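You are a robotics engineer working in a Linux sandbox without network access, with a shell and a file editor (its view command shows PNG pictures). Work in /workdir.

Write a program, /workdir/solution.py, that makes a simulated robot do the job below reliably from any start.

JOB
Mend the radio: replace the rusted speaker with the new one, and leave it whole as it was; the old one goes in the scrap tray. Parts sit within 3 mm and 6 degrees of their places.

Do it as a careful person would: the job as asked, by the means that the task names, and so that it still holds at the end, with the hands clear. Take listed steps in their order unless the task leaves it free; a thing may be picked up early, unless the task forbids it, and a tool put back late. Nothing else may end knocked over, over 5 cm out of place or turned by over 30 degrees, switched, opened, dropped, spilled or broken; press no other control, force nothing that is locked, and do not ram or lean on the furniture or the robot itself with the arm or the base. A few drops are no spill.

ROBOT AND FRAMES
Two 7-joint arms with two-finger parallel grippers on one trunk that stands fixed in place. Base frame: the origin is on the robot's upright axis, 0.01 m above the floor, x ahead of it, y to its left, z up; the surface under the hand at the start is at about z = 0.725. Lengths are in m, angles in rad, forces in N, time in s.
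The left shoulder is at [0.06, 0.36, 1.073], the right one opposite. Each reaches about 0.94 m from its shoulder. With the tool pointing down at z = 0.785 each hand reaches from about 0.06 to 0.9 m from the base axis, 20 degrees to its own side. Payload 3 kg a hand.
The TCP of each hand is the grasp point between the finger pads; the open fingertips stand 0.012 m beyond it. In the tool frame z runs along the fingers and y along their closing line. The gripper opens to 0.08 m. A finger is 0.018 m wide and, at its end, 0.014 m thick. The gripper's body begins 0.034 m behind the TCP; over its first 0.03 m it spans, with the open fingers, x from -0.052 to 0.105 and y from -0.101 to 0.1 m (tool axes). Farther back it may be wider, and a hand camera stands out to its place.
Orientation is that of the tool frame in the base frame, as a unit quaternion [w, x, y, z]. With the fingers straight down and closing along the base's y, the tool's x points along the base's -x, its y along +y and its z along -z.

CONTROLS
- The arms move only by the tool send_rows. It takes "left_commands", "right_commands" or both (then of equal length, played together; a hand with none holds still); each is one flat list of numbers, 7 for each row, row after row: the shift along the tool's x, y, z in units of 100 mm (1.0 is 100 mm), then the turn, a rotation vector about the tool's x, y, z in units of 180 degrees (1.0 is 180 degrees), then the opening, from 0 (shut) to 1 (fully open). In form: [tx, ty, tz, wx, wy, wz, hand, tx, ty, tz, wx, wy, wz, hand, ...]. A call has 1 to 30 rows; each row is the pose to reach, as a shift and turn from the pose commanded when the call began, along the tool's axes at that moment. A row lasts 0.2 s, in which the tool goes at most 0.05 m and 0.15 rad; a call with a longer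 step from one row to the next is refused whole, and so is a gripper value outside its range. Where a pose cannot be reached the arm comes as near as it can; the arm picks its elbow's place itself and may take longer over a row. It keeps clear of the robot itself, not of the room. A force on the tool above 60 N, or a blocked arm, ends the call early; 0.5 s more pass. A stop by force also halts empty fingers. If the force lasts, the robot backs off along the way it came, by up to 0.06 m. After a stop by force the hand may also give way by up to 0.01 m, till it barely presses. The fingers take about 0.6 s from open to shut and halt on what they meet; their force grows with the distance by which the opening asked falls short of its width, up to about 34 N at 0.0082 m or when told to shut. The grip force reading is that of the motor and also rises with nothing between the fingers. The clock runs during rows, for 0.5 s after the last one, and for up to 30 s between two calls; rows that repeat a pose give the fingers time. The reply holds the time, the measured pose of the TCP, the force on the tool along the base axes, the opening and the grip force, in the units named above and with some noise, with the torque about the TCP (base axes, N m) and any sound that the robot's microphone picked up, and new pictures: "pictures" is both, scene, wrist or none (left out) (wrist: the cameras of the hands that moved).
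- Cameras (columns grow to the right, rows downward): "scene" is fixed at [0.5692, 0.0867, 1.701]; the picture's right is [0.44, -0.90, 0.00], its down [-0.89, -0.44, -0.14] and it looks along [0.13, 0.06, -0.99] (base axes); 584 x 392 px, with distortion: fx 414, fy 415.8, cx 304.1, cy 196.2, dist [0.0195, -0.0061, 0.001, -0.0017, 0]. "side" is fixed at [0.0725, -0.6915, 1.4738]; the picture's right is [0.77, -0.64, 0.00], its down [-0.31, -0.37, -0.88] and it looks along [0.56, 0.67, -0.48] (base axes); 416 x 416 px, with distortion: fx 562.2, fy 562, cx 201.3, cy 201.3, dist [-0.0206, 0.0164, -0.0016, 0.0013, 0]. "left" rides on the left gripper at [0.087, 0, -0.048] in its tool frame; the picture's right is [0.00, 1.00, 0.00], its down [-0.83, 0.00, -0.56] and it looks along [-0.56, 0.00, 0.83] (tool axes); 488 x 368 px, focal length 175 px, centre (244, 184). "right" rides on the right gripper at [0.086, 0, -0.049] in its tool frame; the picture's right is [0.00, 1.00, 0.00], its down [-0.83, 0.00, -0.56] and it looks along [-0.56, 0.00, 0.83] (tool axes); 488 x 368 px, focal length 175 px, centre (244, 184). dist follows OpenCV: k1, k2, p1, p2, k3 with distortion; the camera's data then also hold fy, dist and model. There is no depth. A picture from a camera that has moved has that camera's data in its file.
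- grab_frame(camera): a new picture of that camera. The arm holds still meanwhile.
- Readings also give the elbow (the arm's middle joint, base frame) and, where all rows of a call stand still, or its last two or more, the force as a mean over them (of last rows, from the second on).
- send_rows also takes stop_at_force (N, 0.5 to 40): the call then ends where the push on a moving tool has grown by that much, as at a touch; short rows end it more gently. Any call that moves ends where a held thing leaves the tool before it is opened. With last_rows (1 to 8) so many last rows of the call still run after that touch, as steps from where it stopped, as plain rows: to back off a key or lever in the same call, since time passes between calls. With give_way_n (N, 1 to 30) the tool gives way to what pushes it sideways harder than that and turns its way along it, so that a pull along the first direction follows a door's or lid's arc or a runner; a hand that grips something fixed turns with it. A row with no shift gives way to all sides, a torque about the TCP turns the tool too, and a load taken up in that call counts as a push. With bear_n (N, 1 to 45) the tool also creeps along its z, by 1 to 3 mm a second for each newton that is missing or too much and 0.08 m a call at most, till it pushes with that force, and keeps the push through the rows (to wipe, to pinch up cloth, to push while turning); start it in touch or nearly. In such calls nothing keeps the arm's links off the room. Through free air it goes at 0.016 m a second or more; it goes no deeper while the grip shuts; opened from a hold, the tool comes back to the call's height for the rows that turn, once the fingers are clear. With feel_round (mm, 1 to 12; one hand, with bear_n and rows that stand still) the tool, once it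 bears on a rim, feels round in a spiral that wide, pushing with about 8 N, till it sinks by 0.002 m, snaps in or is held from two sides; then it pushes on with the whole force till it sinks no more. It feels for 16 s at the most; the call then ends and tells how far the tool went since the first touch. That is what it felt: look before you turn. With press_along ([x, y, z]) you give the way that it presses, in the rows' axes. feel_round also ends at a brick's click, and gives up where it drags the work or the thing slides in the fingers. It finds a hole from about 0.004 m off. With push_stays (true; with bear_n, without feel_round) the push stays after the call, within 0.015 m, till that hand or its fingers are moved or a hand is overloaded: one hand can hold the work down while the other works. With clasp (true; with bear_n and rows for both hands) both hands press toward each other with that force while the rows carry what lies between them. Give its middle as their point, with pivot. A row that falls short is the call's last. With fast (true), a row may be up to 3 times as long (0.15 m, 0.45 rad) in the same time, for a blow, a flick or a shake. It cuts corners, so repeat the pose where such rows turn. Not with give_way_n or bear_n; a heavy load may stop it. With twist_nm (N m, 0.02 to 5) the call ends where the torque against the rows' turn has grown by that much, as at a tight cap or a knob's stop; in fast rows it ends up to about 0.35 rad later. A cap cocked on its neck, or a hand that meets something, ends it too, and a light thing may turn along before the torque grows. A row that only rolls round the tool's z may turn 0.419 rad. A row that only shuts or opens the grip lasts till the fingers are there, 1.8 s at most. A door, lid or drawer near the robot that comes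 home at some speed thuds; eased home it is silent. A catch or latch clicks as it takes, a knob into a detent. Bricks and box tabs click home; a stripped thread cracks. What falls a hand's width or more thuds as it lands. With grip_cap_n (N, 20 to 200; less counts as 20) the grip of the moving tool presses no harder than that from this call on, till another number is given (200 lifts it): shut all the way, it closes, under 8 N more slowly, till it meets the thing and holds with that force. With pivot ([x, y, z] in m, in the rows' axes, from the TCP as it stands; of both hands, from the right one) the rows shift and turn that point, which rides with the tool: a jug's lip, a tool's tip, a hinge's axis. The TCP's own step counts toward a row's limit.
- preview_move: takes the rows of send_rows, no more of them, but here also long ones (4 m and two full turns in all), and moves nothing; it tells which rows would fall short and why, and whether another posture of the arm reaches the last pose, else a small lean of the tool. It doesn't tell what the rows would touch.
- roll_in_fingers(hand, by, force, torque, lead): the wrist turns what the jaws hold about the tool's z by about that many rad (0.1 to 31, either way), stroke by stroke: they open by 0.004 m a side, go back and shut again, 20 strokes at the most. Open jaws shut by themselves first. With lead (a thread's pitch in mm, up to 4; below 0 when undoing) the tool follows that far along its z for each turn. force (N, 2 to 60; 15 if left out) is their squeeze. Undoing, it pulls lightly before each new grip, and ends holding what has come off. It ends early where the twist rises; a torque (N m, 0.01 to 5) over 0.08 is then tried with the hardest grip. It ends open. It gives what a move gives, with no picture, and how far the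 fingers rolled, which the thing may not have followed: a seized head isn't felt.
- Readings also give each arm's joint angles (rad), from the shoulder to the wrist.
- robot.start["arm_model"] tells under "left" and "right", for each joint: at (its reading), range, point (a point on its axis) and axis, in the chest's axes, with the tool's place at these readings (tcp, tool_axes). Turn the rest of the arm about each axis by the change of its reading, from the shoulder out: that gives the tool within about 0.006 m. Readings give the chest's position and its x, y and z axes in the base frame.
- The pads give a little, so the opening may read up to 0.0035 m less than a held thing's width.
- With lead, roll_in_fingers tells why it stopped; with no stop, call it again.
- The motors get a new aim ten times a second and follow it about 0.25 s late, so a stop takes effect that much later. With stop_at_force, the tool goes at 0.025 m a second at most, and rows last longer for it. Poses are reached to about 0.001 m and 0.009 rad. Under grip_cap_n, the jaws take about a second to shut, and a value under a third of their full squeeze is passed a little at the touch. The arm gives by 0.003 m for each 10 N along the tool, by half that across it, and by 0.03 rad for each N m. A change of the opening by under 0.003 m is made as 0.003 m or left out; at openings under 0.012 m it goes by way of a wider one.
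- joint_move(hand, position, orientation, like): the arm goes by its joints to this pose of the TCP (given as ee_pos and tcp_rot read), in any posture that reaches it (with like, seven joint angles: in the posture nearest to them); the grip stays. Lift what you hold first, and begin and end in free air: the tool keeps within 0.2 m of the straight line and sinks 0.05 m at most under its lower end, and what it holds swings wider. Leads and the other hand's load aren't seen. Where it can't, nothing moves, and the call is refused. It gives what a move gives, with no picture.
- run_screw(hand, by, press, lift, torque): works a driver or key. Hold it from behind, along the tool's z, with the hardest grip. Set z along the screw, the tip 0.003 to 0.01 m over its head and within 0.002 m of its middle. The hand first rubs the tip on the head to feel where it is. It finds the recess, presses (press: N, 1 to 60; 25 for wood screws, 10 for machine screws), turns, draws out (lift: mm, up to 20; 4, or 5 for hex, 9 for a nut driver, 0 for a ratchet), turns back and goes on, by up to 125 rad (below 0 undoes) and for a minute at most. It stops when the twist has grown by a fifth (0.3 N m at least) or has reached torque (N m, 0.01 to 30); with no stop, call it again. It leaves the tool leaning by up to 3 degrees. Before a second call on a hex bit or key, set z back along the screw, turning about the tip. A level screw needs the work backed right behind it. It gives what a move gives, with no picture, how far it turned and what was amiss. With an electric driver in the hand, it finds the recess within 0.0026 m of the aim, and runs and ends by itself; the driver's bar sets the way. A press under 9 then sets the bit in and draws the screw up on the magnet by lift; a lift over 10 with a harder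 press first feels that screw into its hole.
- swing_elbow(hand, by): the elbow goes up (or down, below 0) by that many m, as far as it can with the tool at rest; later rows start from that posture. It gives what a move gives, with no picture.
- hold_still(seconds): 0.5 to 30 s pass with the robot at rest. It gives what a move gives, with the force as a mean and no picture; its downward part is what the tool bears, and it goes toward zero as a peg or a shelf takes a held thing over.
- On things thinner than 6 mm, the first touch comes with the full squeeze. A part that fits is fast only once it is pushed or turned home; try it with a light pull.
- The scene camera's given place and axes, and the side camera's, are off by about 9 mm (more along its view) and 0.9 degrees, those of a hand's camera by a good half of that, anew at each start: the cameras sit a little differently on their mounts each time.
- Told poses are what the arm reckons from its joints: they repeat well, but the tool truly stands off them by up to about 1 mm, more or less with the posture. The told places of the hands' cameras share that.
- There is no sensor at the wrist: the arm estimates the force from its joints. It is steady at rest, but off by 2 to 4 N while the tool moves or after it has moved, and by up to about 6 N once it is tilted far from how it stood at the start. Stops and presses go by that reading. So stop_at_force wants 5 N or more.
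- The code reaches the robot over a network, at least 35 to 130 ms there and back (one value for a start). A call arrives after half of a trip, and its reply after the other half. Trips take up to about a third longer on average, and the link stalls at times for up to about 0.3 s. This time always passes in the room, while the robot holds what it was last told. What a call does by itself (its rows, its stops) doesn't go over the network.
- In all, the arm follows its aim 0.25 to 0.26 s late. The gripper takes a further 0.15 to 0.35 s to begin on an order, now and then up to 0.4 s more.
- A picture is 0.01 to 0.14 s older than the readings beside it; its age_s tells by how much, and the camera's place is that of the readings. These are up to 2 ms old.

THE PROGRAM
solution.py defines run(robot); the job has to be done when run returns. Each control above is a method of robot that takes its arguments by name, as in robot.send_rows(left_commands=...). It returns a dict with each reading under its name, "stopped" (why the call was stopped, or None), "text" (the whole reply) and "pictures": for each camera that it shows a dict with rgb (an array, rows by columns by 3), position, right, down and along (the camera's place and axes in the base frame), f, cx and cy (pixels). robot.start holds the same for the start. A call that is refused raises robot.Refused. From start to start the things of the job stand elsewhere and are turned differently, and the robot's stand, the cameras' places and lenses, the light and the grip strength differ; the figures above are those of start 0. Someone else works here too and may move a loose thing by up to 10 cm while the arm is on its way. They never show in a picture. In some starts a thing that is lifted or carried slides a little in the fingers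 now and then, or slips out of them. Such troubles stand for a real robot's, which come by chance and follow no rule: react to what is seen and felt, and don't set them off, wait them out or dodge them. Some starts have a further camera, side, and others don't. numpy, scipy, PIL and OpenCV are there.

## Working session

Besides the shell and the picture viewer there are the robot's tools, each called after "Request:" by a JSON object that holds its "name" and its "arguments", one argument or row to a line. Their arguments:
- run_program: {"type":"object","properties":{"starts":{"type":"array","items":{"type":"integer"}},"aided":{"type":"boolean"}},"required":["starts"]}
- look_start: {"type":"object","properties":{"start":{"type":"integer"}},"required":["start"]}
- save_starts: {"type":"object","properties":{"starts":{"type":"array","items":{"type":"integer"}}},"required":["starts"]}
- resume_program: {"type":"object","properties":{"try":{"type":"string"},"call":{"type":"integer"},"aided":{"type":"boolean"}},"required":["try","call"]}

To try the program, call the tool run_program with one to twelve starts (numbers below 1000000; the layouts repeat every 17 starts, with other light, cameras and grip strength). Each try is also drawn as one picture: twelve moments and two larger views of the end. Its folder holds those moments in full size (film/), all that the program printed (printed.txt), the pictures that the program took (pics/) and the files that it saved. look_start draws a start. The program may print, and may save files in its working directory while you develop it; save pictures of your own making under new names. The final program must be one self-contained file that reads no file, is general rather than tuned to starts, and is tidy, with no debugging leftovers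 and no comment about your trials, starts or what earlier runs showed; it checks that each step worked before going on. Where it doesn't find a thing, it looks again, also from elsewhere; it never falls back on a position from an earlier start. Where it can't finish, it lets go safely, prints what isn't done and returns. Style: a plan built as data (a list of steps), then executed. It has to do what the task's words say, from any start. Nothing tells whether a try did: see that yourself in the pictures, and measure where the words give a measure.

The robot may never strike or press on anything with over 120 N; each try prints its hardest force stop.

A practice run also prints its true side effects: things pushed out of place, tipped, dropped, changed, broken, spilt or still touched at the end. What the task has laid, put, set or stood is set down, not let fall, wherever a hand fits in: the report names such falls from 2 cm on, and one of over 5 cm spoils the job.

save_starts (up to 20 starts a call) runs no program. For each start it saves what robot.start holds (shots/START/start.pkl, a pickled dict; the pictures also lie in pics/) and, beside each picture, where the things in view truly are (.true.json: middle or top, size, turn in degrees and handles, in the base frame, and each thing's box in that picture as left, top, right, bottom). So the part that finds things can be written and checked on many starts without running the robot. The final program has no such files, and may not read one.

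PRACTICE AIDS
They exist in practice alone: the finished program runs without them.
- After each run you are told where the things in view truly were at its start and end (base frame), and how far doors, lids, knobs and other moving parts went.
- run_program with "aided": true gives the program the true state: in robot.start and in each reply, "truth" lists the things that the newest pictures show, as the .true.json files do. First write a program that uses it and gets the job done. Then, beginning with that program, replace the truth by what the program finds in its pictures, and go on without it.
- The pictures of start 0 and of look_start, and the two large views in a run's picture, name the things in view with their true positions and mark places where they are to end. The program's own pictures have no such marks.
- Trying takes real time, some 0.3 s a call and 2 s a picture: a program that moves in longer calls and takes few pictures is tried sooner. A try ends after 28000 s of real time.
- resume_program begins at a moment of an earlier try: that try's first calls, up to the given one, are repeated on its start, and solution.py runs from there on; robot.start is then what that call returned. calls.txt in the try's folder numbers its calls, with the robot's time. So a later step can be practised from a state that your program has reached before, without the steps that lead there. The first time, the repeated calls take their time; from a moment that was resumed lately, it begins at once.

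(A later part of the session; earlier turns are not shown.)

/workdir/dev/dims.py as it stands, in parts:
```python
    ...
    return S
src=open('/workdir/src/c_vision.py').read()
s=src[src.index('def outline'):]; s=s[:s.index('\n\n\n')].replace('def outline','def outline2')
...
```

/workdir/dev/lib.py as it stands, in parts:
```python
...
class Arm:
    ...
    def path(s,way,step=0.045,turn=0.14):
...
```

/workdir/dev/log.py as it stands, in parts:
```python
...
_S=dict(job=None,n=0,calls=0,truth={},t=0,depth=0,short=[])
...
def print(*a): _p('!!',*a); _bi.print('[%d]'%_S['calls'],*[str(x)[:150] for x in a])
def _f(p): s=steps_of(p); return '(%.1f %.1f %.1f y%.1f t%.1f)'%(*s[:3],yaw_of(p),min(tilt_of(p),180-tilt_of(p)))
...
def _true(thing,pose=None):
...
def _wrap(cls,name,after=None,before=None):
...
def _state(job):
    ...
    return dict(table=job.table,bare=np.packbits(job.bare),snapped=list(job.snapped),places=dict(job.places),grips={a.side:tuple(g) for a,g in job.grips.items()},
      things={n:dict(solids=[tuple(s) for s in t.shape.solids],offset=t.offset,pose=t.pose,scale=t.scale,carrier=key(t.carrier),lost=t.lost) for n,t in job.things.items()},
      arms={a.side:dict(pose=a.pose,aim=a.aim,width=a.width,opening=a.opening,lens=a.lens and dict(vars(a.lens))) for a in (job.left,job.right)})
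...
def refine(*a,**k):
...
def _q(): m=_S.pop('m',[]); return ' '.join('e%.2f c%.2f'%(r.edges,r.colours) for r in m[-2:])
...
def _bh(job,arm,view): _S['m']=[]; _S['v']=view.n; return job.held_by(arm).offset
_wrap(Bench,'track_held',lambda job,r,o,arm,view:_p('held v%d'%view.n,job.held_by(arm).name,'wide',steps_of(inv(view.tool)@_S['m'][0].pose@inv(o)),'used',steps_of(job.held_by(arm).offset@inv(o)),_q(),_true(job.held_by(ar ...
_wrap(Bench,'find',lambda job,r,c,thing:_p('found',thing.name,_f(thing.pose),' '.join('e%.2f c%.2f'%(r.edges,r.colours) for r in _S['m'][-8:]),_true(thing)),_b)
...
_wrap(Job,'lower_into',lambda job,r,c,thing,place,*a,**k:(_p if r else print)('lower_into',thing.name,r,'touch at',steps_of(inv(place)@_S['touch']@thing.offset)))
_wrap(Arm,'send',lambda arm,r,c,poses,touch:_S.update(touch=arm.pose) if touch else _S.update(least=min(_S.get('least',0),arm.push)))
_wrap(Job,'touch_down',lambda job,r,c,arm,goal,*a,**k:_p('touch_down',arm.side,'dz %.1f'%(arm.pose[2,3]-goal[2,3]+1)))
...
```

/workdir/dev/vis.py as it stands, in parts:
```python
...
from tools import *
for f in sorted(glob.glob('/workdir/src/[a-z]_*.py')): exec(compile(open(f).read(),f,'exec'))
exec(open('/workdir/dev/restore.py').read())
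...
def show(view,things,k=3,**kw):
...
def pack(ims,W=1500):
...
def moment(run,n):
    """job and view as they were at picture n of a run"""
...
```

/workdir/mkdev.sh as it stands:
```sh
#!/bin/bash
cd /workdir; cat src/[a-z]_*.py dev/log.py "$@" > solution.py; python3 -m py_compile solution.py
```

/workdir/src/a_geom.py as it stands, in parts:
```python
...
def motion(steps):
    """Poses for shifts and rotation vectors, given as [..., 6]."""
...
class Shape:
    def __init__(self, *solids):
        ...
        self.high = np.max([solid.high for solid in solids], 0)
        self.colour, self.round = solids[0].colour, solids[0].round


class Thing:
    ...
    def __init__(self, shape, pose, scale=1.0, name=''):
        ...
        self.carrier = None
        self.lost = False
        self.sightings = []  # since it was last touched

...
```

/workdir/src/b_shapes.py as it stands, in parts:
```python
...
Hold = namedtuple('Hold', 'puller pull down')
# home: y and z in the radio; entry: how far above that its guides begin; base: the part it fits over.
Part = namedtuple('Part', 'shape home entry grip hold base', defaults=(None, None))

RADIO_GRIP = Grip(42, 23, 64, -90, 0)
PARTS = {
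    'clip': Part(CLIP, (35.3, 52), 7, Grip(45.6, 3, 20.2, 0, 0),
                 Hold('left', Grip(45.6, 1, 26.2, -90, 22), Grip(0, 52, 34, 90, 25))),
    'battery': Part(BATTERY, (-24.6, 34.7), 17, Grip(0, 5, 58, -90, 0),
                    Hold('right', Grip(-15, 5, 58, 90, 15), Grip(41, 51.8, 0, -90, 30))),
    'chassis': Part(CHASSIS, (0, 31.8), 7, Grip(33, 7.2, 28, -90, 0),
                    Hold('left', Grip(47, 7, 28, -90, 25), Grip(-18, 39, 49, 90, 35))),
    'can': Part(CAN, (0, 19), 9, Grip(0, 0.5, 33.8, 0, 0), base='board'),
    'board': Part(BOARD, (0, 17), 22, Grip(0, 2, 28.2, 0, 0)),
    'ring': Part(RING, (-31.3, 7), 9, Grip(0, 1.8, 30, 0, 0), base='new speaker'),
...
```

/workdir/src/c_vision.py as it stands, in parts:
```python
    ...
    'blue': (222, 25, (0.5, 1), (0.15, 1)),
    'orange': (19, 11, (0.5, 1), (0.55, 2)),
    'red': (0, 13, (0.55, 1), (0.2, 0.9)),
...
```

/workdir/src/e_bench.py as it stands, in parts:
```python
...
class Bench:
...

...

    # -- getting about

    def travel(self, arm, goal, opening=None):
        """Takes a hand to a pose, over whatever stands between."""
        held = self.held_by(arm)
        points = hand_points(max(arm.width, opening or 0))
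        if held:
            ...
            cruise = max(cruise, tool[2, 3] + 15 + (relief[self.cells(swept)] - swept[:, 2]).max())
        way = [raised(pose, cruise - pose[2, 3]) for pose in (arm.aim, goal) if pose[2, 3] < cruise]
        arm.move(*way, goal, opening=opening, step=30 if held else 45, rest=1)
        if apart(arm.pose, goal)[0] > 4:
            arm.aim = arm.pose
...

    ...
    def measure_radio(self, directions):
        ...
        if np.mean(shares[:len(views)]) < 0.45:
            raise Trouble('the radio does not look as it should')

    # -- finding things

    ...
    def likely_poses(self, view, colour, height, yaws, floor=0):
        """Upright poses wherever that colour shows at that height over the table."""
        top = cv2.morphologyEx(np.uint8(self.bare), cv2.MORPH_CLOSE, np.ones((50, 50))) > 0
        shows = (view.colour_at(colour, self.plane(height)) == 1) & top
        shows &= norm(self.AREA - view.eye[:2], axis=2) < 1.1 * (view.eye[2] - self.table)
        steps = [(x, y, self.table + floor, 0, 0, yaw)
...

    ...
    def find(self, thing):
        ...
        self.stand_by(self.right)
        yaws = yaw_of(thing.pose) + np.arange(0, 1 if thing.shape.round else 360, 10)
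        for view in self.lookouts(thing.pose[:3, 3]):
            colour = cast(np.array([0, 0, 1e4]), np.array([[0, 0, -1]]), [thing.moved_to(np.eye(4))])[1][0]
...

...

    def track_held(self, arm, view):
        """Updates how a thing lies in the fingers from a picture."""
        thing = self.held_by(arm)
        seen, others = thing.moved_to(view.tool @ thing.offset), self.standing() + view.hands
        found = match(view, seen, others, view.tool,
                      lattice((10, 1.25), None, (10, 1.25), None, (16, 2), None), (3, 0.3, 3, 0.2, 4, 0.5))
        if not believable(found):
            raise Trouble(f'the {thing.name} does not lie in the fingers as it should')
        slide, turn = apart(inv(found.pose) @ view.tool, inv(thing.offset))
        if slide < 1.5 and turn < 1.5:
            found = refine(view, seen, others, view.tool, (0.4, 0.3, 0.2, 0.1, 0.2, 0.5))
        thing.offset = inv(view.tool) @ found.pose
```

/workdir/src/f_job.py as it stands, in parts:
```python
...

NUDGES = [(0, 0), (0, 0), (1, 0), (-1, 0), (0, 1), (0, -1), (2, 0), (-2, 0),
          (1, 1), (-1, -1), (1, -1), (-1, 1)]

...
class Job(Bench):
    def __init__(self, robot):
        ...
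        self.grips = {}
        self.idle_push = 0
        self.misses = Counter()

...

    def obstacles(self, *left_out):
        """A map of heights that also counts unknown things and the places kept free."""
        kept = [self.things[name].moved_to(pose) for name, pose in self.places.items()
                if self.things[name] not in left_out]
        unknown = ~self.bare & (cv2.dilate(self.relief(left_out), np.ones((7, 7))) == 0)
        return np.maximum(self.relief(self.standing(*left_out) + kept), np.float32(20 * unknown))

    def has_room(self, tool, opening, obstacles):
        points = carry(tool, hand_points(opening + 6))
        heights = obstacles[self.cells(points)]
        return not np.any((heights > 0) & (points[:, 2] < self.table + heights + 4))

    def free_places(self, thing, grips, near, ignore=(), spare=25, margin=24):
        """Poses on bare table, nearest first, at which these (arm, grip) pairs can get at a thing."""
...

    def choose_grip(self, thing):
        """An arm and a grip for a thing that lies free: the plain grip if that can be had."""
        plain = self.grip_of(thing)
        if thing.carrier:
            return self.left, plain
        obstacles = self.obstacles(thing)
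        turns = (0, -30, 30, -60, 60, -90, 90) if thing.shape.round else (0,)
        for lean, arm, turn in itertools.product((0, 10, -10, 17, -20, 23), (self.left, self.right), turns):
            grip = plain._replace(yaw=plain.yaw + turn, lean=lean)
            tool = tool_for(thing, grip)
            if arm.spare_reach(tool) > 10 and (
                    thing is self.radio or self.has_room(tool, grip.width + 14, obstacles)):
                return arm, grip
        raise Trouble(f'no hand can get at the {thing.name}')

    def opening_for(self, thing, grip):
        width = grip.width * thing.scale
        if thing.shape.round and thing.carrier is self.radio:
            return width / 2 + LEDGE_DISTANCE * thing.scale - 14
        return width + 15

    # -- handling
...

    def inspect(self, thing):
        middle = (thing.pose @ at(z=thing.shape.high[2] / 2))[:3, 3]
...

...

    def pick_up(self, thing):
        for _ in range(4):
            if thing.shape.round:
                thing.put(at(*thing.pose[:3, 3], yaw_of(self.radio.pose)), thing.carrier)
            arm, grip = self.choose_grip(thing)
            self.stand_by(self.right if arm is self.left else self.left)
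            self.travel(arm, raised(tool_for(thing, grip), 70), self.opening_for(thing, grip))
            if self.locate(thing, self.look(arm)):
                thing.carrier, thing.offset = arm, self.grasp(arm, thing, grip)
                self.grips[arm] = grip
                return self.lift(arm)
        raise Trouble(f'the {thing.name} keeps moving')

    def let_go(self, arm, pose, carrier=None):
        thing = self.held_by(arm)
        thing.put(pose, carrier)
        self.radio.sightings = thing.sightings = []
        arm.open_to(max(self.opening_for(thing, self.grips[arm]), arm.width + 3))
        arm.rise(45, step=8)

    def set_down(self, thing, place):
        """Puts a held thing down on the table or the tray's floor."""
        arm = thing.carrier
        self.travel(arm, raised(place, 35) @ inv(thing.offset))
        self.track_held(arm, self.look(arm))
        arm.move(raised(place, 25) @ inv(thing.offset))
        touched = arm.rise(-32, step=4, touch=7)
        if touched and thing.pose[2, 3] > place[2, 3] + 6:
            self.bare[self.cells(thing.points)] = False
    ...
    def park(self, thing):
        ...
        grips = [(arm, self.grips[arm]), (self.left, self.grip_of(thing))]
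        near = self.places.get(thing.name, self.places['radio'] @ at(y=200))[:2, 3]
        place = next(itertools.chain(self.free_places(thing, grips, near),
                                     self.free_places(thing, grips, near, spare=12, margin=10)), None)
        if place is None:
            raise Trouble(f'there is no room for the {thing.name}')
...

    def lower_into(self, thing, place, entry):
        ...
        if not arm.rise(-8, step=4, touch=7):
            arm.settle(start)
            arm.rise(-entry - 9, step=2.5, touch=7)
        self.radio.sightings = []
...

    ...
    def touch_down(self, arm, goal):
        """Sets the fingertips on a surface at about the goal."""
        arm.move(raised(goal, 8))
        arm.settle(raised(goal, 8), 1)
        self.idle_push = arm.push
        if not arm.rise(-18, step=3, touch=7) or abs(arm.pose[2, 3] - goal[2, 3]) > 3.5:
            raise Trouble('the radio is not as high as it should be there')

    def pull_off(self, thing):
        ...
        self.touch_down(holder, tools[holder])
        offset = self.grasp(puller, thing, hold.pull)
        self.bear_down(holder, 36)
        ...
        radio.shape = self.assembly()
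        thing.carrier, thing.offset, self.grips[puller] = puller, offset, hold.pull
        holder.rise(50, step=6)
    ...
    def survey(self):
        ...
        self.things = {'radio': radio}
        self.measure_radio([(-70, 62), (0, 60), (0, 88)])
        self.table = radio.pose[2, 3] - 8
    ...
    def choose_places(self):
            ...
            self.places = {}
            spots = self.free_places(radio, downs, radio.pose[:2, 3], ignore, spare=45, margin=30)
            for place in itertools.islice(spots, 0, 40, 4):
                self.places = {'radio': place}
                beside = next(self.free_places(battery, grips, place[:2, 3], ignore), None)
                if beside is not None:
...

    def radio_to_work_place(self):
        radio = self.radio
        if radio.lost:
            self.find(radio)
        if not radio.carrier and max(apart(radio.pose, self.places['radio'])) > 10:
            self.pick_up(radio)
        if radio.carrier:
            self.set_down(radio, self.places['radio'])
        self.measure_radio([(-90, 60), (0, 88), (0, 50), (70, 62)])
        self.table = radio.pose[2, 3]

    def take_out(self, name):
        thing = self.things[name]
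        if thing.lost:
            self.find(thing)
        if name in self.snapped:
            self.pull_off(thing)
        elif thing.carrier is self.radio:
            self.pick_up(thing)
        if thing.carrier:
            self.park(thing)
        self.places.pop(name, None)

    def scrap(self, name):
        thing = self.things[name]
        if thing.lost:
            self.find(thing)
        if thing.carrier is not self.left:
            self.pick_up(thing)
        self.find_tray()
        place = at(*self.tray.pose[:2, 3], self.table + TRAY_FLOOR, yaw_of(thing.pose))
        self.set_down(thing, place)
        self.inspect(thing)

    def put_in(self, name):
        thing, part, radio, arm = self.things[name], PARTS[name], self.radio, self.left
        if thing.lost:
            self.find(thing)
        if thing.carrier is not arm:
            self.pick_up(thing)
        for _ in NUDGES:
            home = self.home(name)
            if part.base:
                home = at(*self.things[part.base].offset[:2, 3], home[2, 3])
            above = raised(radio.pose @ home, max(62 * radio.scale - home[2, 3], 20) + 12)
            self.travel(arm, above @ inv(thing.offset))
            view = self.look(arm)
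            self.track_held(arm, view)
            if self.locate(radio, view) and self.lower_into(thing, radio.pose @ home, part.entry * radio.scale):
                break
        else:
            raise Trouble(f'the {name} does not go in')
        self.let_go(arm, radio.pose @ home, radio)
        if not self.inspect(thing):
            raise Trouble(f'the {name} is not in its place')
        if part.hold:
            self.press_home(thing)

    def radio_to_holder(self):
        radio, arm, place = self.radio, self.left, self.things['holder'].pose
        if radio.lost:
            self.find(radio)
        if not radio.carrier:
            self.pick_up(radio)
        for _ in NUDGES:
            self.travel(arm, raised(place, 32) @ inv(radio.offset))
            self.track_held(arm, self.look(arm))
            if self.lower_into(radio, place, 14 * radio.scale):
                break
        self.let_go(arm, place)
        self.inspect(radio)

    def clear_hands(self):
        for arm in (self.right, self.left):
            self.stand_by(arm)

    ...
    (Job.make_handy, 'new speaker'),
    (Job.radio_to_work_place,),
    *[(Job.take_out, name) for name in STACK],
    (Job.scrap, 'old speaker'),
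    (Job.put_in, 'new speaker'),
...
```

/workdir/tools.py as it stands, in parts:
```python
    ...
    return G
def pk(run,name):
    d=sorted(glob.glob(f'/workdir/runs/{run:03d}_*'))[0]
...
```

View /workdir/tmp/a.png

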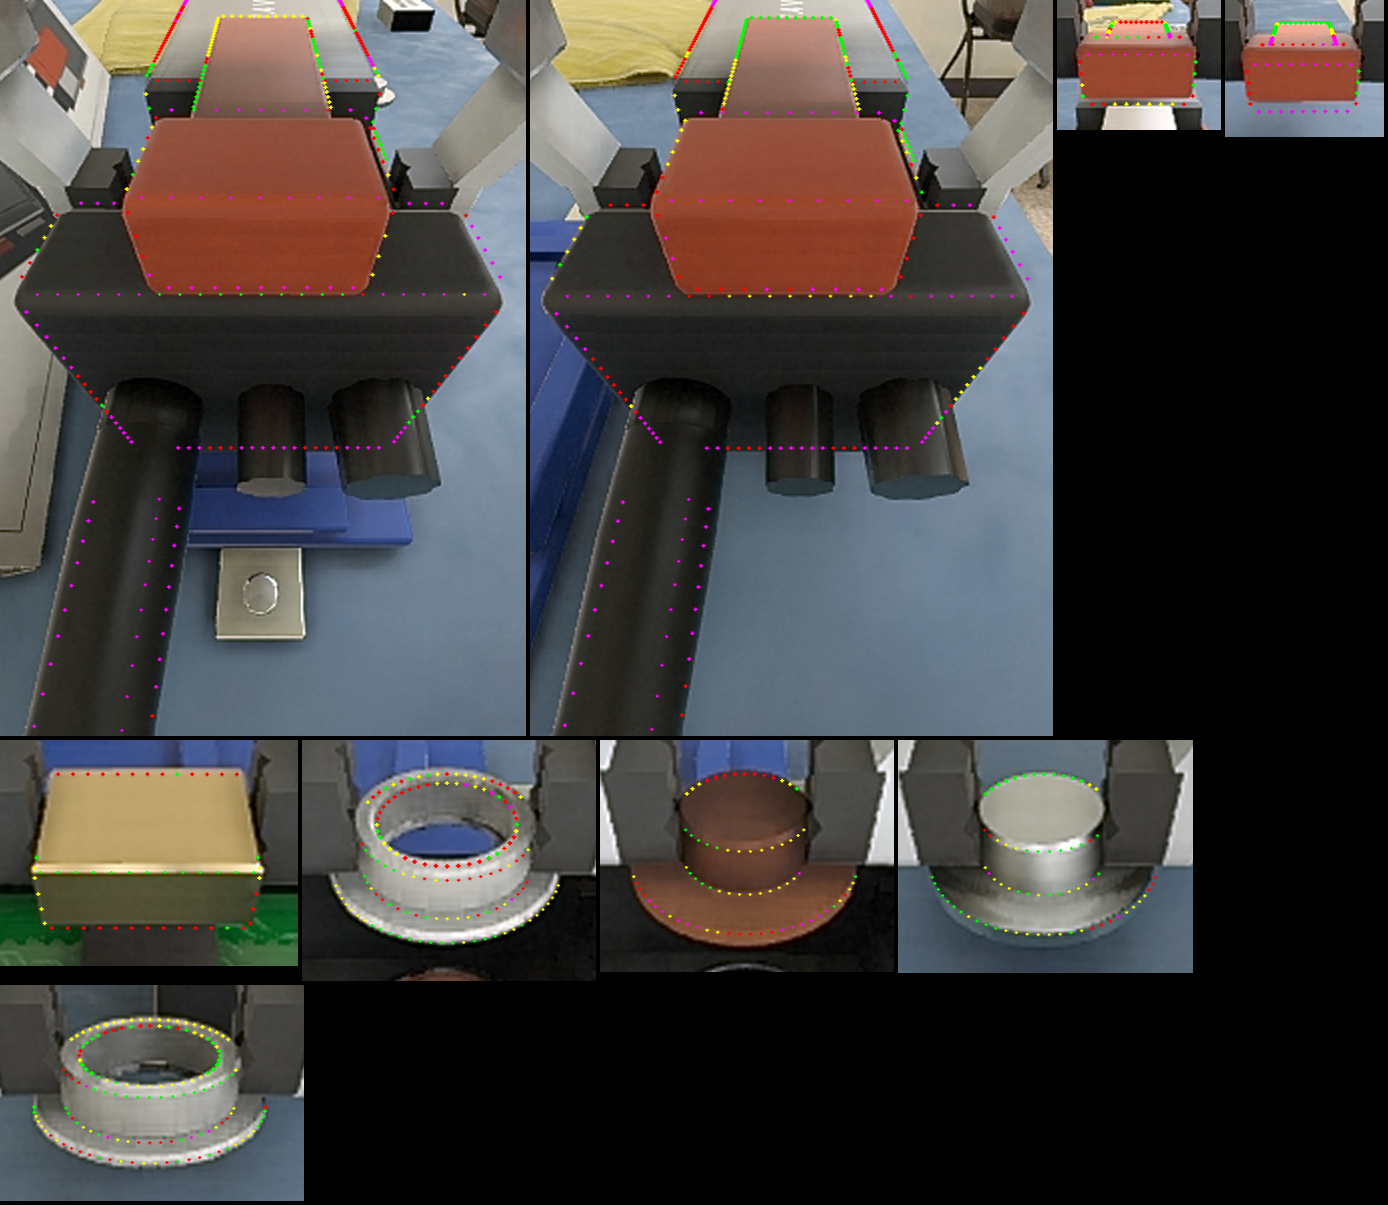

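```bash
cd /workdir && git init -q . 2>/dev/null; printf 'runs\nshots\npics\ntmp\n__pycache__\nstart0\n' > .gitignore; git add -A >/dev/null 2>&1; git -c user.name=a -c user.email=a@b commit -qm ctx2 2>&1 | tail -1
cat > dev/ed.py <<'EOF'
import re
def sub(f,old,new):
    p='/workdir/'+(f if '/' in f else 'src/'+f+'.py'); s=open(p).read()
    assert s.count(old)==1,(s.count(old),old[:80]); open(p,'w').write(s.replace(old,new))
def fn(f,name,new):
    """replace a whole function or method by new text"""
    p='/workdir/src/'+f+'.py'; L=open(p).read().split('\n')
    idx=[i for i,l in enumerate(L) if re.match(r'\s*def %s\('%name,l)]; assert len(idx)==1,(name,idx)
    i=idx[0]; ind=len(L[i])-len(L[i].lstrip()); j=i+1
    while j<len(L) and (not L[j].strip() or len(L[j])-len(L[j].lstrip())>ind): j+=1
    k=j
    while not L[j-1].strip(): j-=1
    if new.strip(): L[i:j]=new.strip('\n').split('\n')
    else: L[i:k]=[]
    open(p,'w').write('\n'.join(L))
EOF
cat > tmp/e.py <<'EOF'
import sys; sys.path.insert(0,'dev')
from ed import *
sub('a_geom',"""        self.colour, self.round = solids[0].colour, solids[0].round
""","""        self.colour, self.round = solids[0].colour, solids[0].round
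        self.symmetric = all(np.allclose(solid.low[:2], -solid.high[:2]) for solid in solids)
""")
sub('a_geom',"""        self.lost = False
""","""        self.lost = self.slid = False
""")
sub('b_shapes',"""# home: y and z in the radio; entry: how far above that its guides begin; base: the part it fits over.
Part = namedtuple('Part', 'shape home entry grip hold base', defaults=(None, None))""",
"""# home: y and z in the radio; entry: how far above that its guides begin;
# across: its width for the grip turned by a right angle; base: the part that it fits over.
Part = namedtuple('Part', 'shape home entry grip across hold base', defaults=(None, None, None))""")
sub('b_shapes',"Grip(45.6, 3, 20.2, 0, 0),","Grip(45.6, 3, 20.2, 0, 0), 26.2,")
sub('b_shapes',"Grip(0, 5, 58, -90, 0),","Grip(0, 5, 58, -90, 0), None,")
sub('b_shapes',"Grip(33, 7.2, 28, -90, 0),","Grip(33, 7.2, 28, -90, 0), None,")
sub('b_shapes',"Grip(0, 0.5, 33.8, 0, 0),","Grip(0, 0.5, 33.8, 0, 0), 27.6,")
sub('b_shapes',"Grip(0, 2, 28.2, 0, 0))","Grip(0, 2, 28.2, 0, 0), 22.3)")
sub('c_vision',"'orange': (19, 11, (0.5, 1), (0.55, 2))","'orange': (18, 12, (0.45, 1), (0.55, 2))")

fn('d_arm','settle','''
    def settle(self, goal, tolerance):
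        """Trims away what the joints' friction has left between the tool and its goal."""
        for _ in range(10):
            error = steps_of(inv(self.pose) @ goal)
            if norm(error * [1, 1, 0.2, 0.3, 0.3, 1]) < tolerance:
                break
            self.move(self.aim @ motion(0.5 * error))
''')
fn('e_bench','track_held','''
    def track_held(self, arm, view):
        """Updates how a thing lies in the fingers from a picture, and notes whether it slid."""
        thing = self.held_by(arm)
        seen, others = thing.moved_to(view.tool @ thing.offset), self.standing() + view.hands
        found = refine(view, seen, others, view.tool, (0.3, 0.3, 0.15, 0.1, 0.15, 0.4))
        slid = match(view, seen, others, view.tool,
                     lattice((12, 1.2), None, (12, 1.2), None, (20, 2), None), (1, 0.3, 1, 0.2, 2, 0.5))
        if slid.edges > found.edges + 0.15 and max(apart(slid.pose, seen.pose)) > 1.5:
            found, thing.slid = slid, True
        thing.offset = inv(view.tool) @ found.pose
''')
sub('e_bench',"""        yaws = yaw_of(thing.pose) + np.arange(0, 1 if thing.shape.round else 360, 10)
""","""        turn = 0 if thing.shape.round else 80 if thing.shape.symmetric else 170
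        yaws = yaw_of(thing.pose) + np.arange(-turn, turn + 11, 10)
""")
sub('e_bench',"""    # -- getting about
""","""    def table_top(self):
        hull = cv2.convexHull(np.int32(np.transpose(self.cells(self.blobs(self.bare, 0)[0])[::-1])))
        return cv2.fillConvexPoly(np.zeros(self.bare.shape, np.uint8), hull, 1)

    # -- getting about
""")
sub('e_bench',"""        top = cv2.morphologyEx(np.uint8(self.bare), cv2.MORPH_CLOSE, np.ones((50, 50))) > 0
        shows = (view.colour_at(colour, self.plane(height)) == 1) & top
""","""        shows = view.colour_at(colour, self.plane(height)) * self.table_top() == 1
""")
sub('e_bench',"""            raise Trouble('the radio does not look as it should')
""","""            raise Trouble('the radio does not look as it should')
        return views
""")
sub('e_bench',"""        way = [raised(pose, cruise - pose[2, 3]) for pose in (arm.aim, goal) if pose[2, 3] < cruise]
        arm.move(*way, goal, opening=opening, step=30 if held else 45, rest=1)
""","""        up, over = (raised(pose, max(cruise - pose[2, 3], 0)) for pose in (arm.aim, goal))
        arm.move(up, over, goal, opening=opening, step=30 if held else 45, rest=1)
""")
sub('e_bench',"""        held = self.held_by(arm)
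        points = hand""","""        if abs(yaw_of(goal) - yaw_of(arm.aim)) > 170:
            self.travel(arm, at(*arm.aim[:3, 3]) @ pointing_down())
        held = self.held_by(arm)
        points = hand""")

fn('f_job','obstacles','''
    def obstacles(self, *left_out):
        """A map of heights that also counts the places kept free, and takes unknown things as steep."""
        kept = [self.things[name].moved_to(pose) for name, pose in self.places.items()
                if self.things[name] not in left_out]
        known = cv2.dilate(self.relief(self.standing()), np.ones((7, 7))) > 0
        unknown = ~self.bare & ~known & (self.table_top().cumsum(0) > 0)
        guess = 1.5 * self.CELL * cv2.distanceTransform(np.uint8(unknown), cv2.DIST_L2, 5) + 10 * unknown
        return np.maximum(self.relief(self.standing(*left_out) + kept), np.float32(guess))
''')
fn('f_job','has_room','''
    def clash(self, tool, opening, obstacles):
        """How much of a hand would be among the obstacles."""
        points = carry(tool, hand_points(opening))
        heights = obstacles[self.cells(points)]
        return np.maximum(self.table + heights + 4 - points[:, 2], 0) @ (heights > 0)
''')
fn('f_job','free_places','''
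    def free_places(self, thing, grips, near, spare, margin, ignore=()):
        """Poses on bare table, nearest first, at which these (arm, grip) pairs can get at a thing."""
        obstacles = self.obstacles(thing, *ignore)
        room, to_edge = (self.CELL * cv2.distanceTransform(np.uint8(free), cv2.DIST_L2, 5)
                         for free in (obstacles == 0, self.table_top()))
        room = np.minimum(room, to_edge - 25)
        yaw = np.clip(yaw_of(self.things['holder'].pose), *np.array([-WRIST, WRIST]) - grips[0][1].yaw)
        footprint = thing.moved_to(at(yaw=yaw)).points[:, :2]
        spots = self.AREA[::2, ::2][room[::2, ::2] > margin]
        spots = spots[room[self.cells(spots[:, None] + footprint)].min(1) > margin]
        for x, y in spots[np.argsort(norm(spots - near, axis=1))]:
            pose = at(x, y, self.table, yaw)
            tools = [(arm, tool_for(thing, grip, pose), grip.width + 24) for arm, grip in grips]
            if all(arm.spare_reach(tool) > spare and not self.clash(tool, opening, obstacles)
                   for arm, tool, opening in tools):
                yield pose
''')
fn('f_job','choose_grip','''
    def choose_grip(self, thing):
        """An arm and a grip for a thing that lies free: the left hand's plain grip if that can be had."""
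        plain = self.grip_of(thing)
        if thing.carrier:
            return self.left, plain
        turns = (0, -30, 30, -60, 60, -90, 90) if thing.shape.round else (0, 180, -180)
        grips = [plain._replace(yaw=plain.yaw + turn) for turn in turns]
        if thing.name in PARTS and PARTS[thing.name].across:
            grips += [plain._replace(yaw=plain.yaw + turn, width=PARTS[thing.name].across) for turn in (-90, 90)]
        obstacles = self.obstacles(thing, self.things['holder'] if thing is self.radio else None)
        options = []
        for lean, arm, grip in itertools.product((0, 10, -10, 17, -20, 23), (self.left, self.right), grips):
            grip = grip._replace(lean=lean)
            tool = tool_for(thing, grip)
            if arm.spare_reach(tool) > 10 and abs(yaw_of(thing.pose) + grip.yaw) < WRIST:
                options.append((self.clash(tool, self.opening_for(thing, grip), obstacles), arm, grip))
        if not options:
            raise Trouble(f'no hand can get at the {thing.name}')
        return min(options, key=lambda option: option[0])[1:]
''')
sub('f_job',"NUDGES = [(0, 0), (0, 0), (1, 0), (-1, 0), (0, 1), (0, -1), (2, 0), (-2, 0),\n          (1, 1), (-1, -1), (1, -1), (-1, 1)]",
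"WRIST = 125  # how far the tool may yaw either way\nNUDGES = [(0, 0), (0, 0), (0, 0), (1, 0), (-1, 0), (0, 1), (0, -1), (2, 0), (-2, 0),\n          (1, 1), (-1, -1), (1, -1), (-1, 1)]")
fn('f_job','grasp','''
    def poise(self, arm, thing, grip):
        """Brings the open fingertips to just above a thing."""
        side = (0, 0.7, -0.7)[self.misses['grasp', thing.name] % 3]
        depth = (thing.shape.high[2] - grip.floor) * thing.scale + 3
        goal = raised(tool_for(thing, grip), depth) @ at(y=side)
        arm.move(raised(goal, arm.aim[2, 3] - goal[2, 3]))
        if arm.move(goal, step=5, touch=9):
            raise Trouble(f'the hand met something above the {thing.name}')
        arm.settle(goal, 0.5 if thing.shape.round and thing.carrier else 0.9)
        return depth

    def grasp(self, arm, thing, grip, depth):
        """Lowers the poised fingers round a thing and shuts them; gives its pose in the tool's frame."""
        goal = tool_for(thing, grip)
        if arm.rise(-depth, step=3, touch=7):
            if arm.pose[2, 3] > goal[2, 3] + 2.5:
                self.misses['grasp', thing.name] += 1
                raise Trouble(f'a finger met something beside the {thing.name}')
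            arm.rise(0.7)
        arm.open_to(0)
        self.radio.sightings = thing.sightings = []
        if not -4 < arm.width - grip.width * thing.scale < 2.5:
            arm.open_to(self.opening_for(thing, grip))
            raise Trouble(f'the fingers missed the {thing.name}')
        self.grips[arm], thing.slid = grip, False
        x, _, z, _, pitch, _ = steps_of(inv(arm.pose) @ goal)
        return motion([x, 0, z, 0, pitch, 0]) @ inv(tool_for(thing, grip, np.eye(4)))
''')
fn('f_job','pick_up','''
    def pick_up(self, thing):
        if thing.lost:
            self.find(thing)
        for _ in range(4):
            if thing.shape.round:
                thing.put(at(*thing.pose[:3, 3], yaw_of(self.radio.pose)), thing.carrier)
            arm, grip = self.choose_grip(thing)
            self.stand_by(self.right if arm is self.left else self.left)
            self.travel(arm, raised(tool_for(thing, grip), 70), self.opening_for(thing, grip))
            if not self.locate(thing, self.look(arm)):
                continue
            depth = self.poise(arm, thing, grip)
            if self.still_there(thing, self.look(arm)):
                thing.carrier, thing.offset = arm, self.grasp(arm, thing, grip, depth)
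                return self.lift(arm)
        raise Trouble(f'the {thing.name} keeps moving')

    def fetch(self, thing):
        """Gets a thing squarely into the left hand's plain grip, laying it down in between if need be."""
        for _ in range(4):
            if not isinstance(thing.carrier, Arm):
                self.pick_up(thing)
            if thing.carrier is self.left and self.grips[self.left] == self.grip_of(thing) and not thing.slid:
                return
            self.park(thing)
        raise Trouble(f'the {thing.name} cannot be gripped squarely')
''')
sub('f_job','''    def inspect(self, thing):''','''    def still_there(self, thing, view):
        others = self.others(thing) + view.hands
        return refine(view, thing, others, thing.pose, (0.7, 0.7, 0.3, 0, 0, 0.5)).edges > 0.4

    def inspect(self, thing):''')
sub('f_job',"""        near = self.places.get(thing.name, self.places['radio'] @ at(y=200))[:2, 3]
        place = next(itertools.chain(self.free_places(thing, grips, near),
                                     self.free_places(thing, grips, near, spare=12, margin=10)), None)
""","""        near = self.places.get(thing.name, self.places['radio'] @ at(-30, 200))[:2, 3]
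        demands = [(90, 26)] * (thing.name not in self.places) + [(25, 24), (12, 10)]
        place = next((place for spare, margin in demands
                      for place in self.free_places(thing, grips, near, spare, margin)), None)
""")
sub('f_job',"""            arm.settle(start)
            arm.rise(-entry - 9, step=2.5, touch=7)""","""            arm.settle(start, 0.4)
            arm.rise(place[2, 3] - thing.pose[2, 3] - 1, step=2.5, touch=7)""")
sub('f_job',"""        arm.move(raised(goal, 8))
        arm.settle(raised(goal, 8), 1)
        self.idle_push = arm.push
        if not""","""        if not arm.move(raised(goal, 8), step=5, touch=9):
            arm.settle(raised(goal, 8), 1)
        self.idle_push = arm.push
        if not""")
sub('f_job',"offset = self.grasp(puller, thing, hold.pull)","offset = self.grasp(puller, thing, hold.pull, self.poise(puller, thing, hold.pull))")
sub('f_job',"thing.carrier, thing.offset, self.grips[puller] = puller, offset, hold.pull","thing.carrier, thing.offset = puller, offset")
sub('f_job',"        self.measure_radio([(-70, 62), (0, 60), (0, 88)])","        self.first_views = self.measure_radio([(-70, 62), (0, 60), (0, 88)])")
sub('f_job',"        self.idle_push = 0\n","        self.first_views = []\n        self.idle_push = 0\n")
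sub('f_job',"spots = self.free_places(radio, downs, radio.pose[:2, 3], ignore, spare=45, margin=30)","spots = self.free_places(radio, downs, radio.pose[:2, 3], 45, 30, ignore)")
sub('f_job',"self.free_places(battery, grips, place[:2, 3], ignore)","self.free_places(battery, grips, place[:2, 3], 25, 28, ignore)")
fn('f_job','radio_to_work_place','''
    def radio_to_work_place(self):
        radio = self.radio
        if radio.lost or not radio.carrier and max(apart(radio.pose, self.places['radio'])) > 12:
            self.pick_up(radio)
        if radio.carrier:
            self.set_down(radio, self.places['radio'])
            self.locate(radio, self.look(self.left))

    def measure_again(self):
        """Views of the radio from all sides give better sizes and heights for everything."""
        radio, holder = self.radio, self.things['holder']
        self.measure_radio([(-90, 60), (0, 88), (0, 50), (70, 62)])
        step, self.table = radio.pose[2, 3] - self.table, radio.pose[2, 3]
        for name, thing in self.things.items():
            if thing is not self.tray:
                thing.scale, thing.sightings = radio.scale, []
            if thing is not radio:
                thing.offset = self.home(name) if thing.carrier else raised(thing.pose, step)
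        at_first = radio.moved_to(holder.pose)
        for view in self.first_views:
            self.track(at_first, view, 3)
        holder.put(at_first.pose)
''')
sub('f_job',"    (Job.radio_to_work_place,),\n","    (Job.radio_to_work_place,),\n    (Job.measure_again,),\n")
fn('f_job','scrap','''
    def scrap(self, name):
        thing = self.things[name]
        if thing.carrier is not self.left:
            self.pick_up(thing)
        if thing.carrier is self.right:
            self.fetch(thing)
        self.find_tray()
        self.set_down(thing, at(*self.tray.pose[:2, 3], self.table + TRAY_FLOOR, yaw_of(thing.pose)))
        self.inspect(thing)
        if np.any(np.abs(carry(inv(self.tray.pose), thing.points)[:, :2]) > self.tray.shape.high[:2]):
            raise Trouble(f'the {name} is not in the tray')
''')
fn('f_job','put_in','''
    def put_in(self, name):
        thing, part, radio, arm = self.things[name], PARTS[name], self.radio, self.left
        home = self.home(name)
        if part.base:
            home = at(*self.things[part.base].offset[:2, 3], home[2, 3])
        for tries in range(1, len(NUDGES) + 1):
            self.fetch(thing)
            above = raised(radio.pose @ home, max(62 * radio.scale - home[2, 3], 20) + 12)
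            self.travel(arm, above @ inv(thing.offset))
            view = self.look(arm)
            self.track_held(arm, view)
            if self.locate(radio, view) and not thing.slid:
                if self.lower_into(thing, radio.pose @ home, part.entry * radio.scale):
                    break
                thing.slid = tries % 2 == 0
        else:
            raise Trouble(f'the {name} does not go in')
        self.let_go(arm, radio.pose @ home, radio)
        if not self.inspect(thing):
            raise Trouble(f'the {name} is not in its place')
        if part.hold:
            self.press_home(thing)
''')
fn('f_job','radio_to_holder','''
    def radio_to_holder(self):
        radio, arm, place = self.radio, self.left, self.things['holder'].pose
        for tries in range(1, len(NUDGES) + 1):
            self.fetch(radio)
            self.travel(arm, raised(place, 32) @ inv(radio.offset))
            self.track_held(arm, self.look(arm))
            if not radio.slid:
                if self.lower_into(radio, place, 14 * radio.scale):
                    break
                radio.slid = tries % 2 == 0
        else:
            raise Trouble('the radio does not go into its holder')
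        self.let_go(arm, place)
        if not self.inspect(radio) or max(apart(radio.pose, place)) > 3:
            raise Trouble('the radio is not in its holder')
''')
sub('dev/log.py',"lost=t.lost)","lost=t.lost,extra=dict(slid=t.slid))")
sub('dev/log.py',"_S['m'][0].pose@inv(o)),'used'","_S['m'][1].pose@inv(o))[[0,2,4]],'SLID' if job.held_by(arm).slid else '','used'")
sub('dev/log.py',"_wrap(Arm,'send',lambda arm,r,c,poses,touch:_S.update(touch=arm.pose) if touch else _S.update(least=min(_S.get('least',0),arm.push)))",
"""_MV=open('moves.txt','w')
def _sent(arm,r,c,poses,touch):
    _S.update(touch=arm.pose) if touch else _S.update(least=min(_S.get('least',0),arm.push))
    _bi.print(_S['calls'],arm.side,_sys._getframe(4).f_code.co_name,len(poses),touch,r,'aim',_f(arm.aim),'pose',_f(arm.pose),'push %.1f w %.1f'%(arm.push,arm.width),file=_MV,flush=True)
_wrap(Arm,'send',_sent)
_wrap(Job,'still_there',lambda job,r,c,thing,view:(_p if r else print)('still v%d'%view.n,thing.name,r,_q(),_true(thing)),_b)""")
EOF
python3 tmp/e.py && ./mkdev.sh && cat > dev/g2.py <<'EOF'
from vis import *
for n in range(11,57):
    job,v=moment(23,n); t=job.held_by(v.arm)
    if not t: continue
    seen, others = t.moved_to(v.tool @ t.offset), job.standing() + v.hands
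    a=refine(v, seen, others, v.tool, (0.3, 0.3, 0.15, 0.1, 0.15, 0.4)); b=match(v, seen, others, v.tool, lattice((12, 1.2), None, (12, 1.2), None, (20, 2), None), (1, 0.3, 1, 0.2, 2, 0.5))
    print(n,t.name,*[(steps_of(inv(v.tool)@m.pose@inv(t.offset))[[0,2,4]],round(m.edges,2),round(m.colours,2)) for m in (a,b)])
EOF
python3 dev/g2.py | sed 's/array//g; s/np.float64//g'
```

```text
bash: line 131: git: command not found
11 radio (([ 0.77,  0.36, -0.2 ]), (0.64), (0.23)) (([0.99, 0.78, 0.37]), (0.7), (0.23))
12 radio (([ 0.8 ,  0.39, -0.14]), (0.72), (0.38)) (([0.93, 0.71, 0.26]), (0.7), (0.41))
18 clip (([-0.09, -0.08, -0.13]), (0.87), (0.57)) (([-2.3 ,  0.74, -0.24]), (0.89), (0.57))
19 clip (([0.12, 0.04, 0.11]), (0.59), (0.53)) (([ 2.23, -4.25,  1.9 ]), (0.99), (0.47))
22 battery (([-0.32, -0.09,  0.07]), (0.69), (0.81)) (([ 0.29, -1.27, -0.76]), (0.85), (0.85))
23 battery (([ 0.09, -0.  , -0.03]), (0.78), (0.79)) (([ 0.17, -0.03, -0.06]), (0.78), (0.79))
26 chassis (([-0.13, -0.07,  0.01]), (0.78), (0.7)) (([ 0.56, -0.99,  3.34]), (0.97), (0.72))
27 chassis (([-0.02, -0.01, -0.01]), (1.0), (0.63)) (([-0.03, -0.02, -0.11]), (1.0), (0.63))
30 can (([-0.32, -0.14, -0.02]), (0.88), (0.8)) (([ 0.94, -1.46,  0.9 ]), (0.93), (0.78))
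31 can (([-0.03,  0.  ,  0.  ]), (0.93), (0.66)) (([-1.09,  0.85, -1.37]), (0.91), (0.66))
34 board (([-0.81, -0.31,  0.12]), (0.84), (0.74)) (([-0.47, -0.72,  0.81]), (0.89), (0.78))
35 board (([-0.03, -0.03,  0.09]), (0.92), (0.76)) (([-0.02, -0.05,  0.34]), (0.91), (0.78))
38 ring (([-0.1 , -0.07, -0.01]), (0.94), (0.77)) (([-2.27,  1.17, -1.98]), (0.9), (0.83))
39 ring (([ 0.01, -0.02, -0.01]), (0.94), (0.72)) (([ 2.28, -1.53,  0.99]), (0.95), (0.73))
42 old speaker (([-0.12, -0.07, -0.02]), (0.76), (0.93)) (([ 3.7 , -1.29, -5.37]), (0.72), (0.89))
43 old speaker (([-0.06, -0.01, -0.  ]), (0.65), (0.93)) (([-4.74,  2.07,  2.89]), (0.76), (0.92))
44 old speaker (([-0.04, -0.01,  0.  ]), (0.63), (0.93)) (([-3.43,  1.12,  4.77]), (0.76), (0.93))
47 new speaker (([0.06, 0.06, 0.01]), (0.9), (0.61)) (([-1.15,  1.1 , -1.36]), (0.89), (0.62))
48 new speaker (([-0.  ,  0.03,  0.01]), (0.87), (0.6)) (([-1.26,  1.09, -1.56]), (0.87), (0.6))
51 ring (([ 0.06, -0.05, -0.06]), (0.88), (0.7)) (([-4.4 ,  3.05, -3.01]), (0.88), (0.71))
52 ring (([-0.05, -0.04, -0.01]), (0.9), (0.66)) (([ 0.61, -0.98,  4.87]), (0.84), (0.68))
55 board (([-0.15,  0.18,  0.08]), (0.78), (0.81)) (([-0.39,  0.28,  0.66]), (0.78), (0.82))
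56 board (([-0.07,  0.05,  0.14]), (0.87), (0.81)) (([-0.07,  0.08,  0.48]), (0.9), (0.82))
```

```bash
cd /workdir && rm -f .gitignore; mkdir -p bak && cp -r src bak/1
```

```text
(no output)
```

Request:
{"name": "run_program", "arguments": {
  "starts": [5,0],
  "aided": true
}}

```text
start 5: the program ran to its end; ended at 628 s after 436 calls; force stops 0; side effects: none; picture: runs/024_start5/film.png
truly, at the start (base frame, m): new speaker middle [0.68, -0.02, 0.74], turned -125.0 degrees; radio chassis middle [0.784, 0.223, 0.783], turned -93.0 degrees; flat battery pack middle [0.783, 0.198, 0.785], turned -93.0 degrees; belt clip middle [0.785, 0.258, 0.799], turned -93.0 degrees; scrap tray top [0.693, 0.447, 0.737], turned -93.0 degrees; scrap tray middle [0.693, 0.447, 0.744], turned -93.0 degrees; radio housing middle [0.785, 0.276, 0.771], turned -93.0 degrees; log book middle [0.588, -0.259, 0.742], turned -89.0 degrees
truly, at the end (base frame, m): new speaker middle [0.783, 0.193, 0.751], turned -126.0 degrees; radio chassis middle [0.784, 0.223, 0.783], turned -92.0 degrees; flat battery pack middle [0.783, 0.198, 0.785], turned -93.0 degrees; belt clip middle [0.785, 0.258, 0.799], turned -93.0 degrees; rusted speaker middle [0.692, 0.446, 0.744], turned -89.0 degrees; scrap tray top [0.695, 0.447, 0.737], turned -93.0 degrees; log book middle [0.588, -0.259, 0.742], turned -89.0 degrees; scrap tray middle [0.695, 0.447, 0.744], turned -93.0 degrees; yellow t-shirt middle [0.771, -0.396, 0.738], its own corners (two of the hem, then the upper outer ends) [[0.994, -0.127, 0.735], [0.972, -0.624, 0.735], [0.631, -0.758, 0.736], [0.932, -0.106, 0.736]], the middle of its top edge [0.901, -0.49, 0.739], 61% lying open;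 radio housing middle [0.785, 0.276, 0.771], turned -92.0 degrees
[436] The radio is mended.
calls 436 pics 91 sim 628 real 499

start 0: the program ran to its end; ended at 45 s after 41 calls; force stops 0; side effects: none; picture: runs/024_start0/film.png
truly, at the start (base frame, m): new speaker middle [0.674, 0.047, 0.732], turned -121.0 degrees; radio chassis middle [0.806, 0.1, 0.772], turned -100.0 degrees; flat battery pack middle [0.802, 0.077, 0.774], turned -100.0 degrees; belt clip middle [0.813, 0.133, 0.787], turned -100.0 degrees; scrap tray top [0.748, 0.334, 0.729], turned -100.0 degrees; scrap tray middle [0.748, 0.334, 0.736], turned -100.0 degrees; log book middle [0.546, -0.35, 0.734], turned -96.0 degrees
truly, at the end (base frame, m): new speaker middle [0.674, 0.047, 0.732], turned -121.0 degrees; radio chassis middle [0.806, 0.1, 0.772], turned -100.0 degrees; flat battery pack middle [0.802, 0.077, 0.774], turned -100.0 degrees; belt clip middle [0.813, 0.133, 0.787], turned -100.0 degrees; scrap tray top [0.748, 0.334, 0.729], turned -100.0 degrees; log book middle [0.546, -0.35, 0.734], turned -96.0 degrees; radio housing middle [0.814, 0.149, 0.761], turned -100.0 degrees; yellow t-shirt middle [0.709, -0.511, 0.73], its own corners (two of the hem, then the upper outer ends) [[0.967, -0.276, 0.727], [0.876, -0.765, 0.727], [0.52, -0.85, 0.728], [0.908, -0.246, 0.728]], the middle of its top edge [0.824, -0.622, 0.731], 61% lying open; scrap tray middle [0.748, 0.334, 0.736], turned -100.0 degrees; radio service leaflet middle [1.053, 0.128, 0.867], turned -85.0 degrees
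[9] survey: the radio is not to be seen
[19] survey: the radio is not to be seen
[29] survey: the radio is not to be seen
[39] survey: the radio is not to be seen
[41] Not done: survey, choose places, make handy new speaker, radio to work place, measure again, take out clip, take out battery, take out chassis, take o
calls 41 pics 20 sim 45 real 33
```

```bash
cd /workdir && sed -i 's|def pk(run,name):|def rundir(run): return sorted(glob.glob("/workdir/runs/%03d_start%d"%run if isinstance(run,tuple) else f"/workdir/runs/{run:03d}_*"))[0]\ndef pk(run,name):|; s|    d=sorted(glob.glob(f./workdir/runs/{run:03d}_\*.))\[0\]|    d=rundir(run)|' tools.py && sed -i "s|^def nviews.*|def nviews(run): return len(glob.glob(rundir(run)+'/v*.pkl'))|" dev/vis.py && cat > dev/g3.py <<'EOF'
from vis import *
ims=[]
for n in (3,4,5):
    job,v=moment((24,0),n); ims.append(show(v,[],1))
job,v=moment(23,46); t=job.things['new speaker']; p=v.project(t.pose[None,:3,3])[0].astype(int)
ims.append(flip(up(np.uint8(np.clip(v.rgb,0,255))[p[1]-35:p[1]+35,p[0]-35:p[0]+35],5)))
job,v=moment(23,49); t=job.things['new speaker']; p=v.project(t.pose[None,:3,3])[0].astype(int)
ims.append(flip(up(np.uint8(np.clip(v.rgb,0,255))[p[1]-35:p[1]+35,p[0]-35:p[0]+35],5)))
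job,v=moment(23,45); t=job.things['old speaker']; p=v.project(t.pose[None,:3,3])[0].astype(int)
ims.append(flip(up(np.uint8(np.clip(v.rgb,0,255))[p[1]-35:p[1]+35,p[0]-35:p[0]+35],5)))
save('tmp/a.png',pack(ims))
EOF
python3 dev/g3.py; head -8 runs/024_start0/log.txt
```

```text
   0  == STEP survey t=0 real 0 cpu 0
   2   lens left [ 1.66  9.17 -4.09  0.    0.06  0.28] [235.  231.  210.5]
   3   lens right [-0.77 -0.92  7.36 -0.   -0.26 -0.29] [255.  248.  235.5]
   9  spot_radio v3 0.00 None
   9  spot_radio v4 0.00 None
   9  spot_radio v5 0.00 None
   9  !! survey: the radio is not to be seen
  19  spot_radio v8 0.00 None
```

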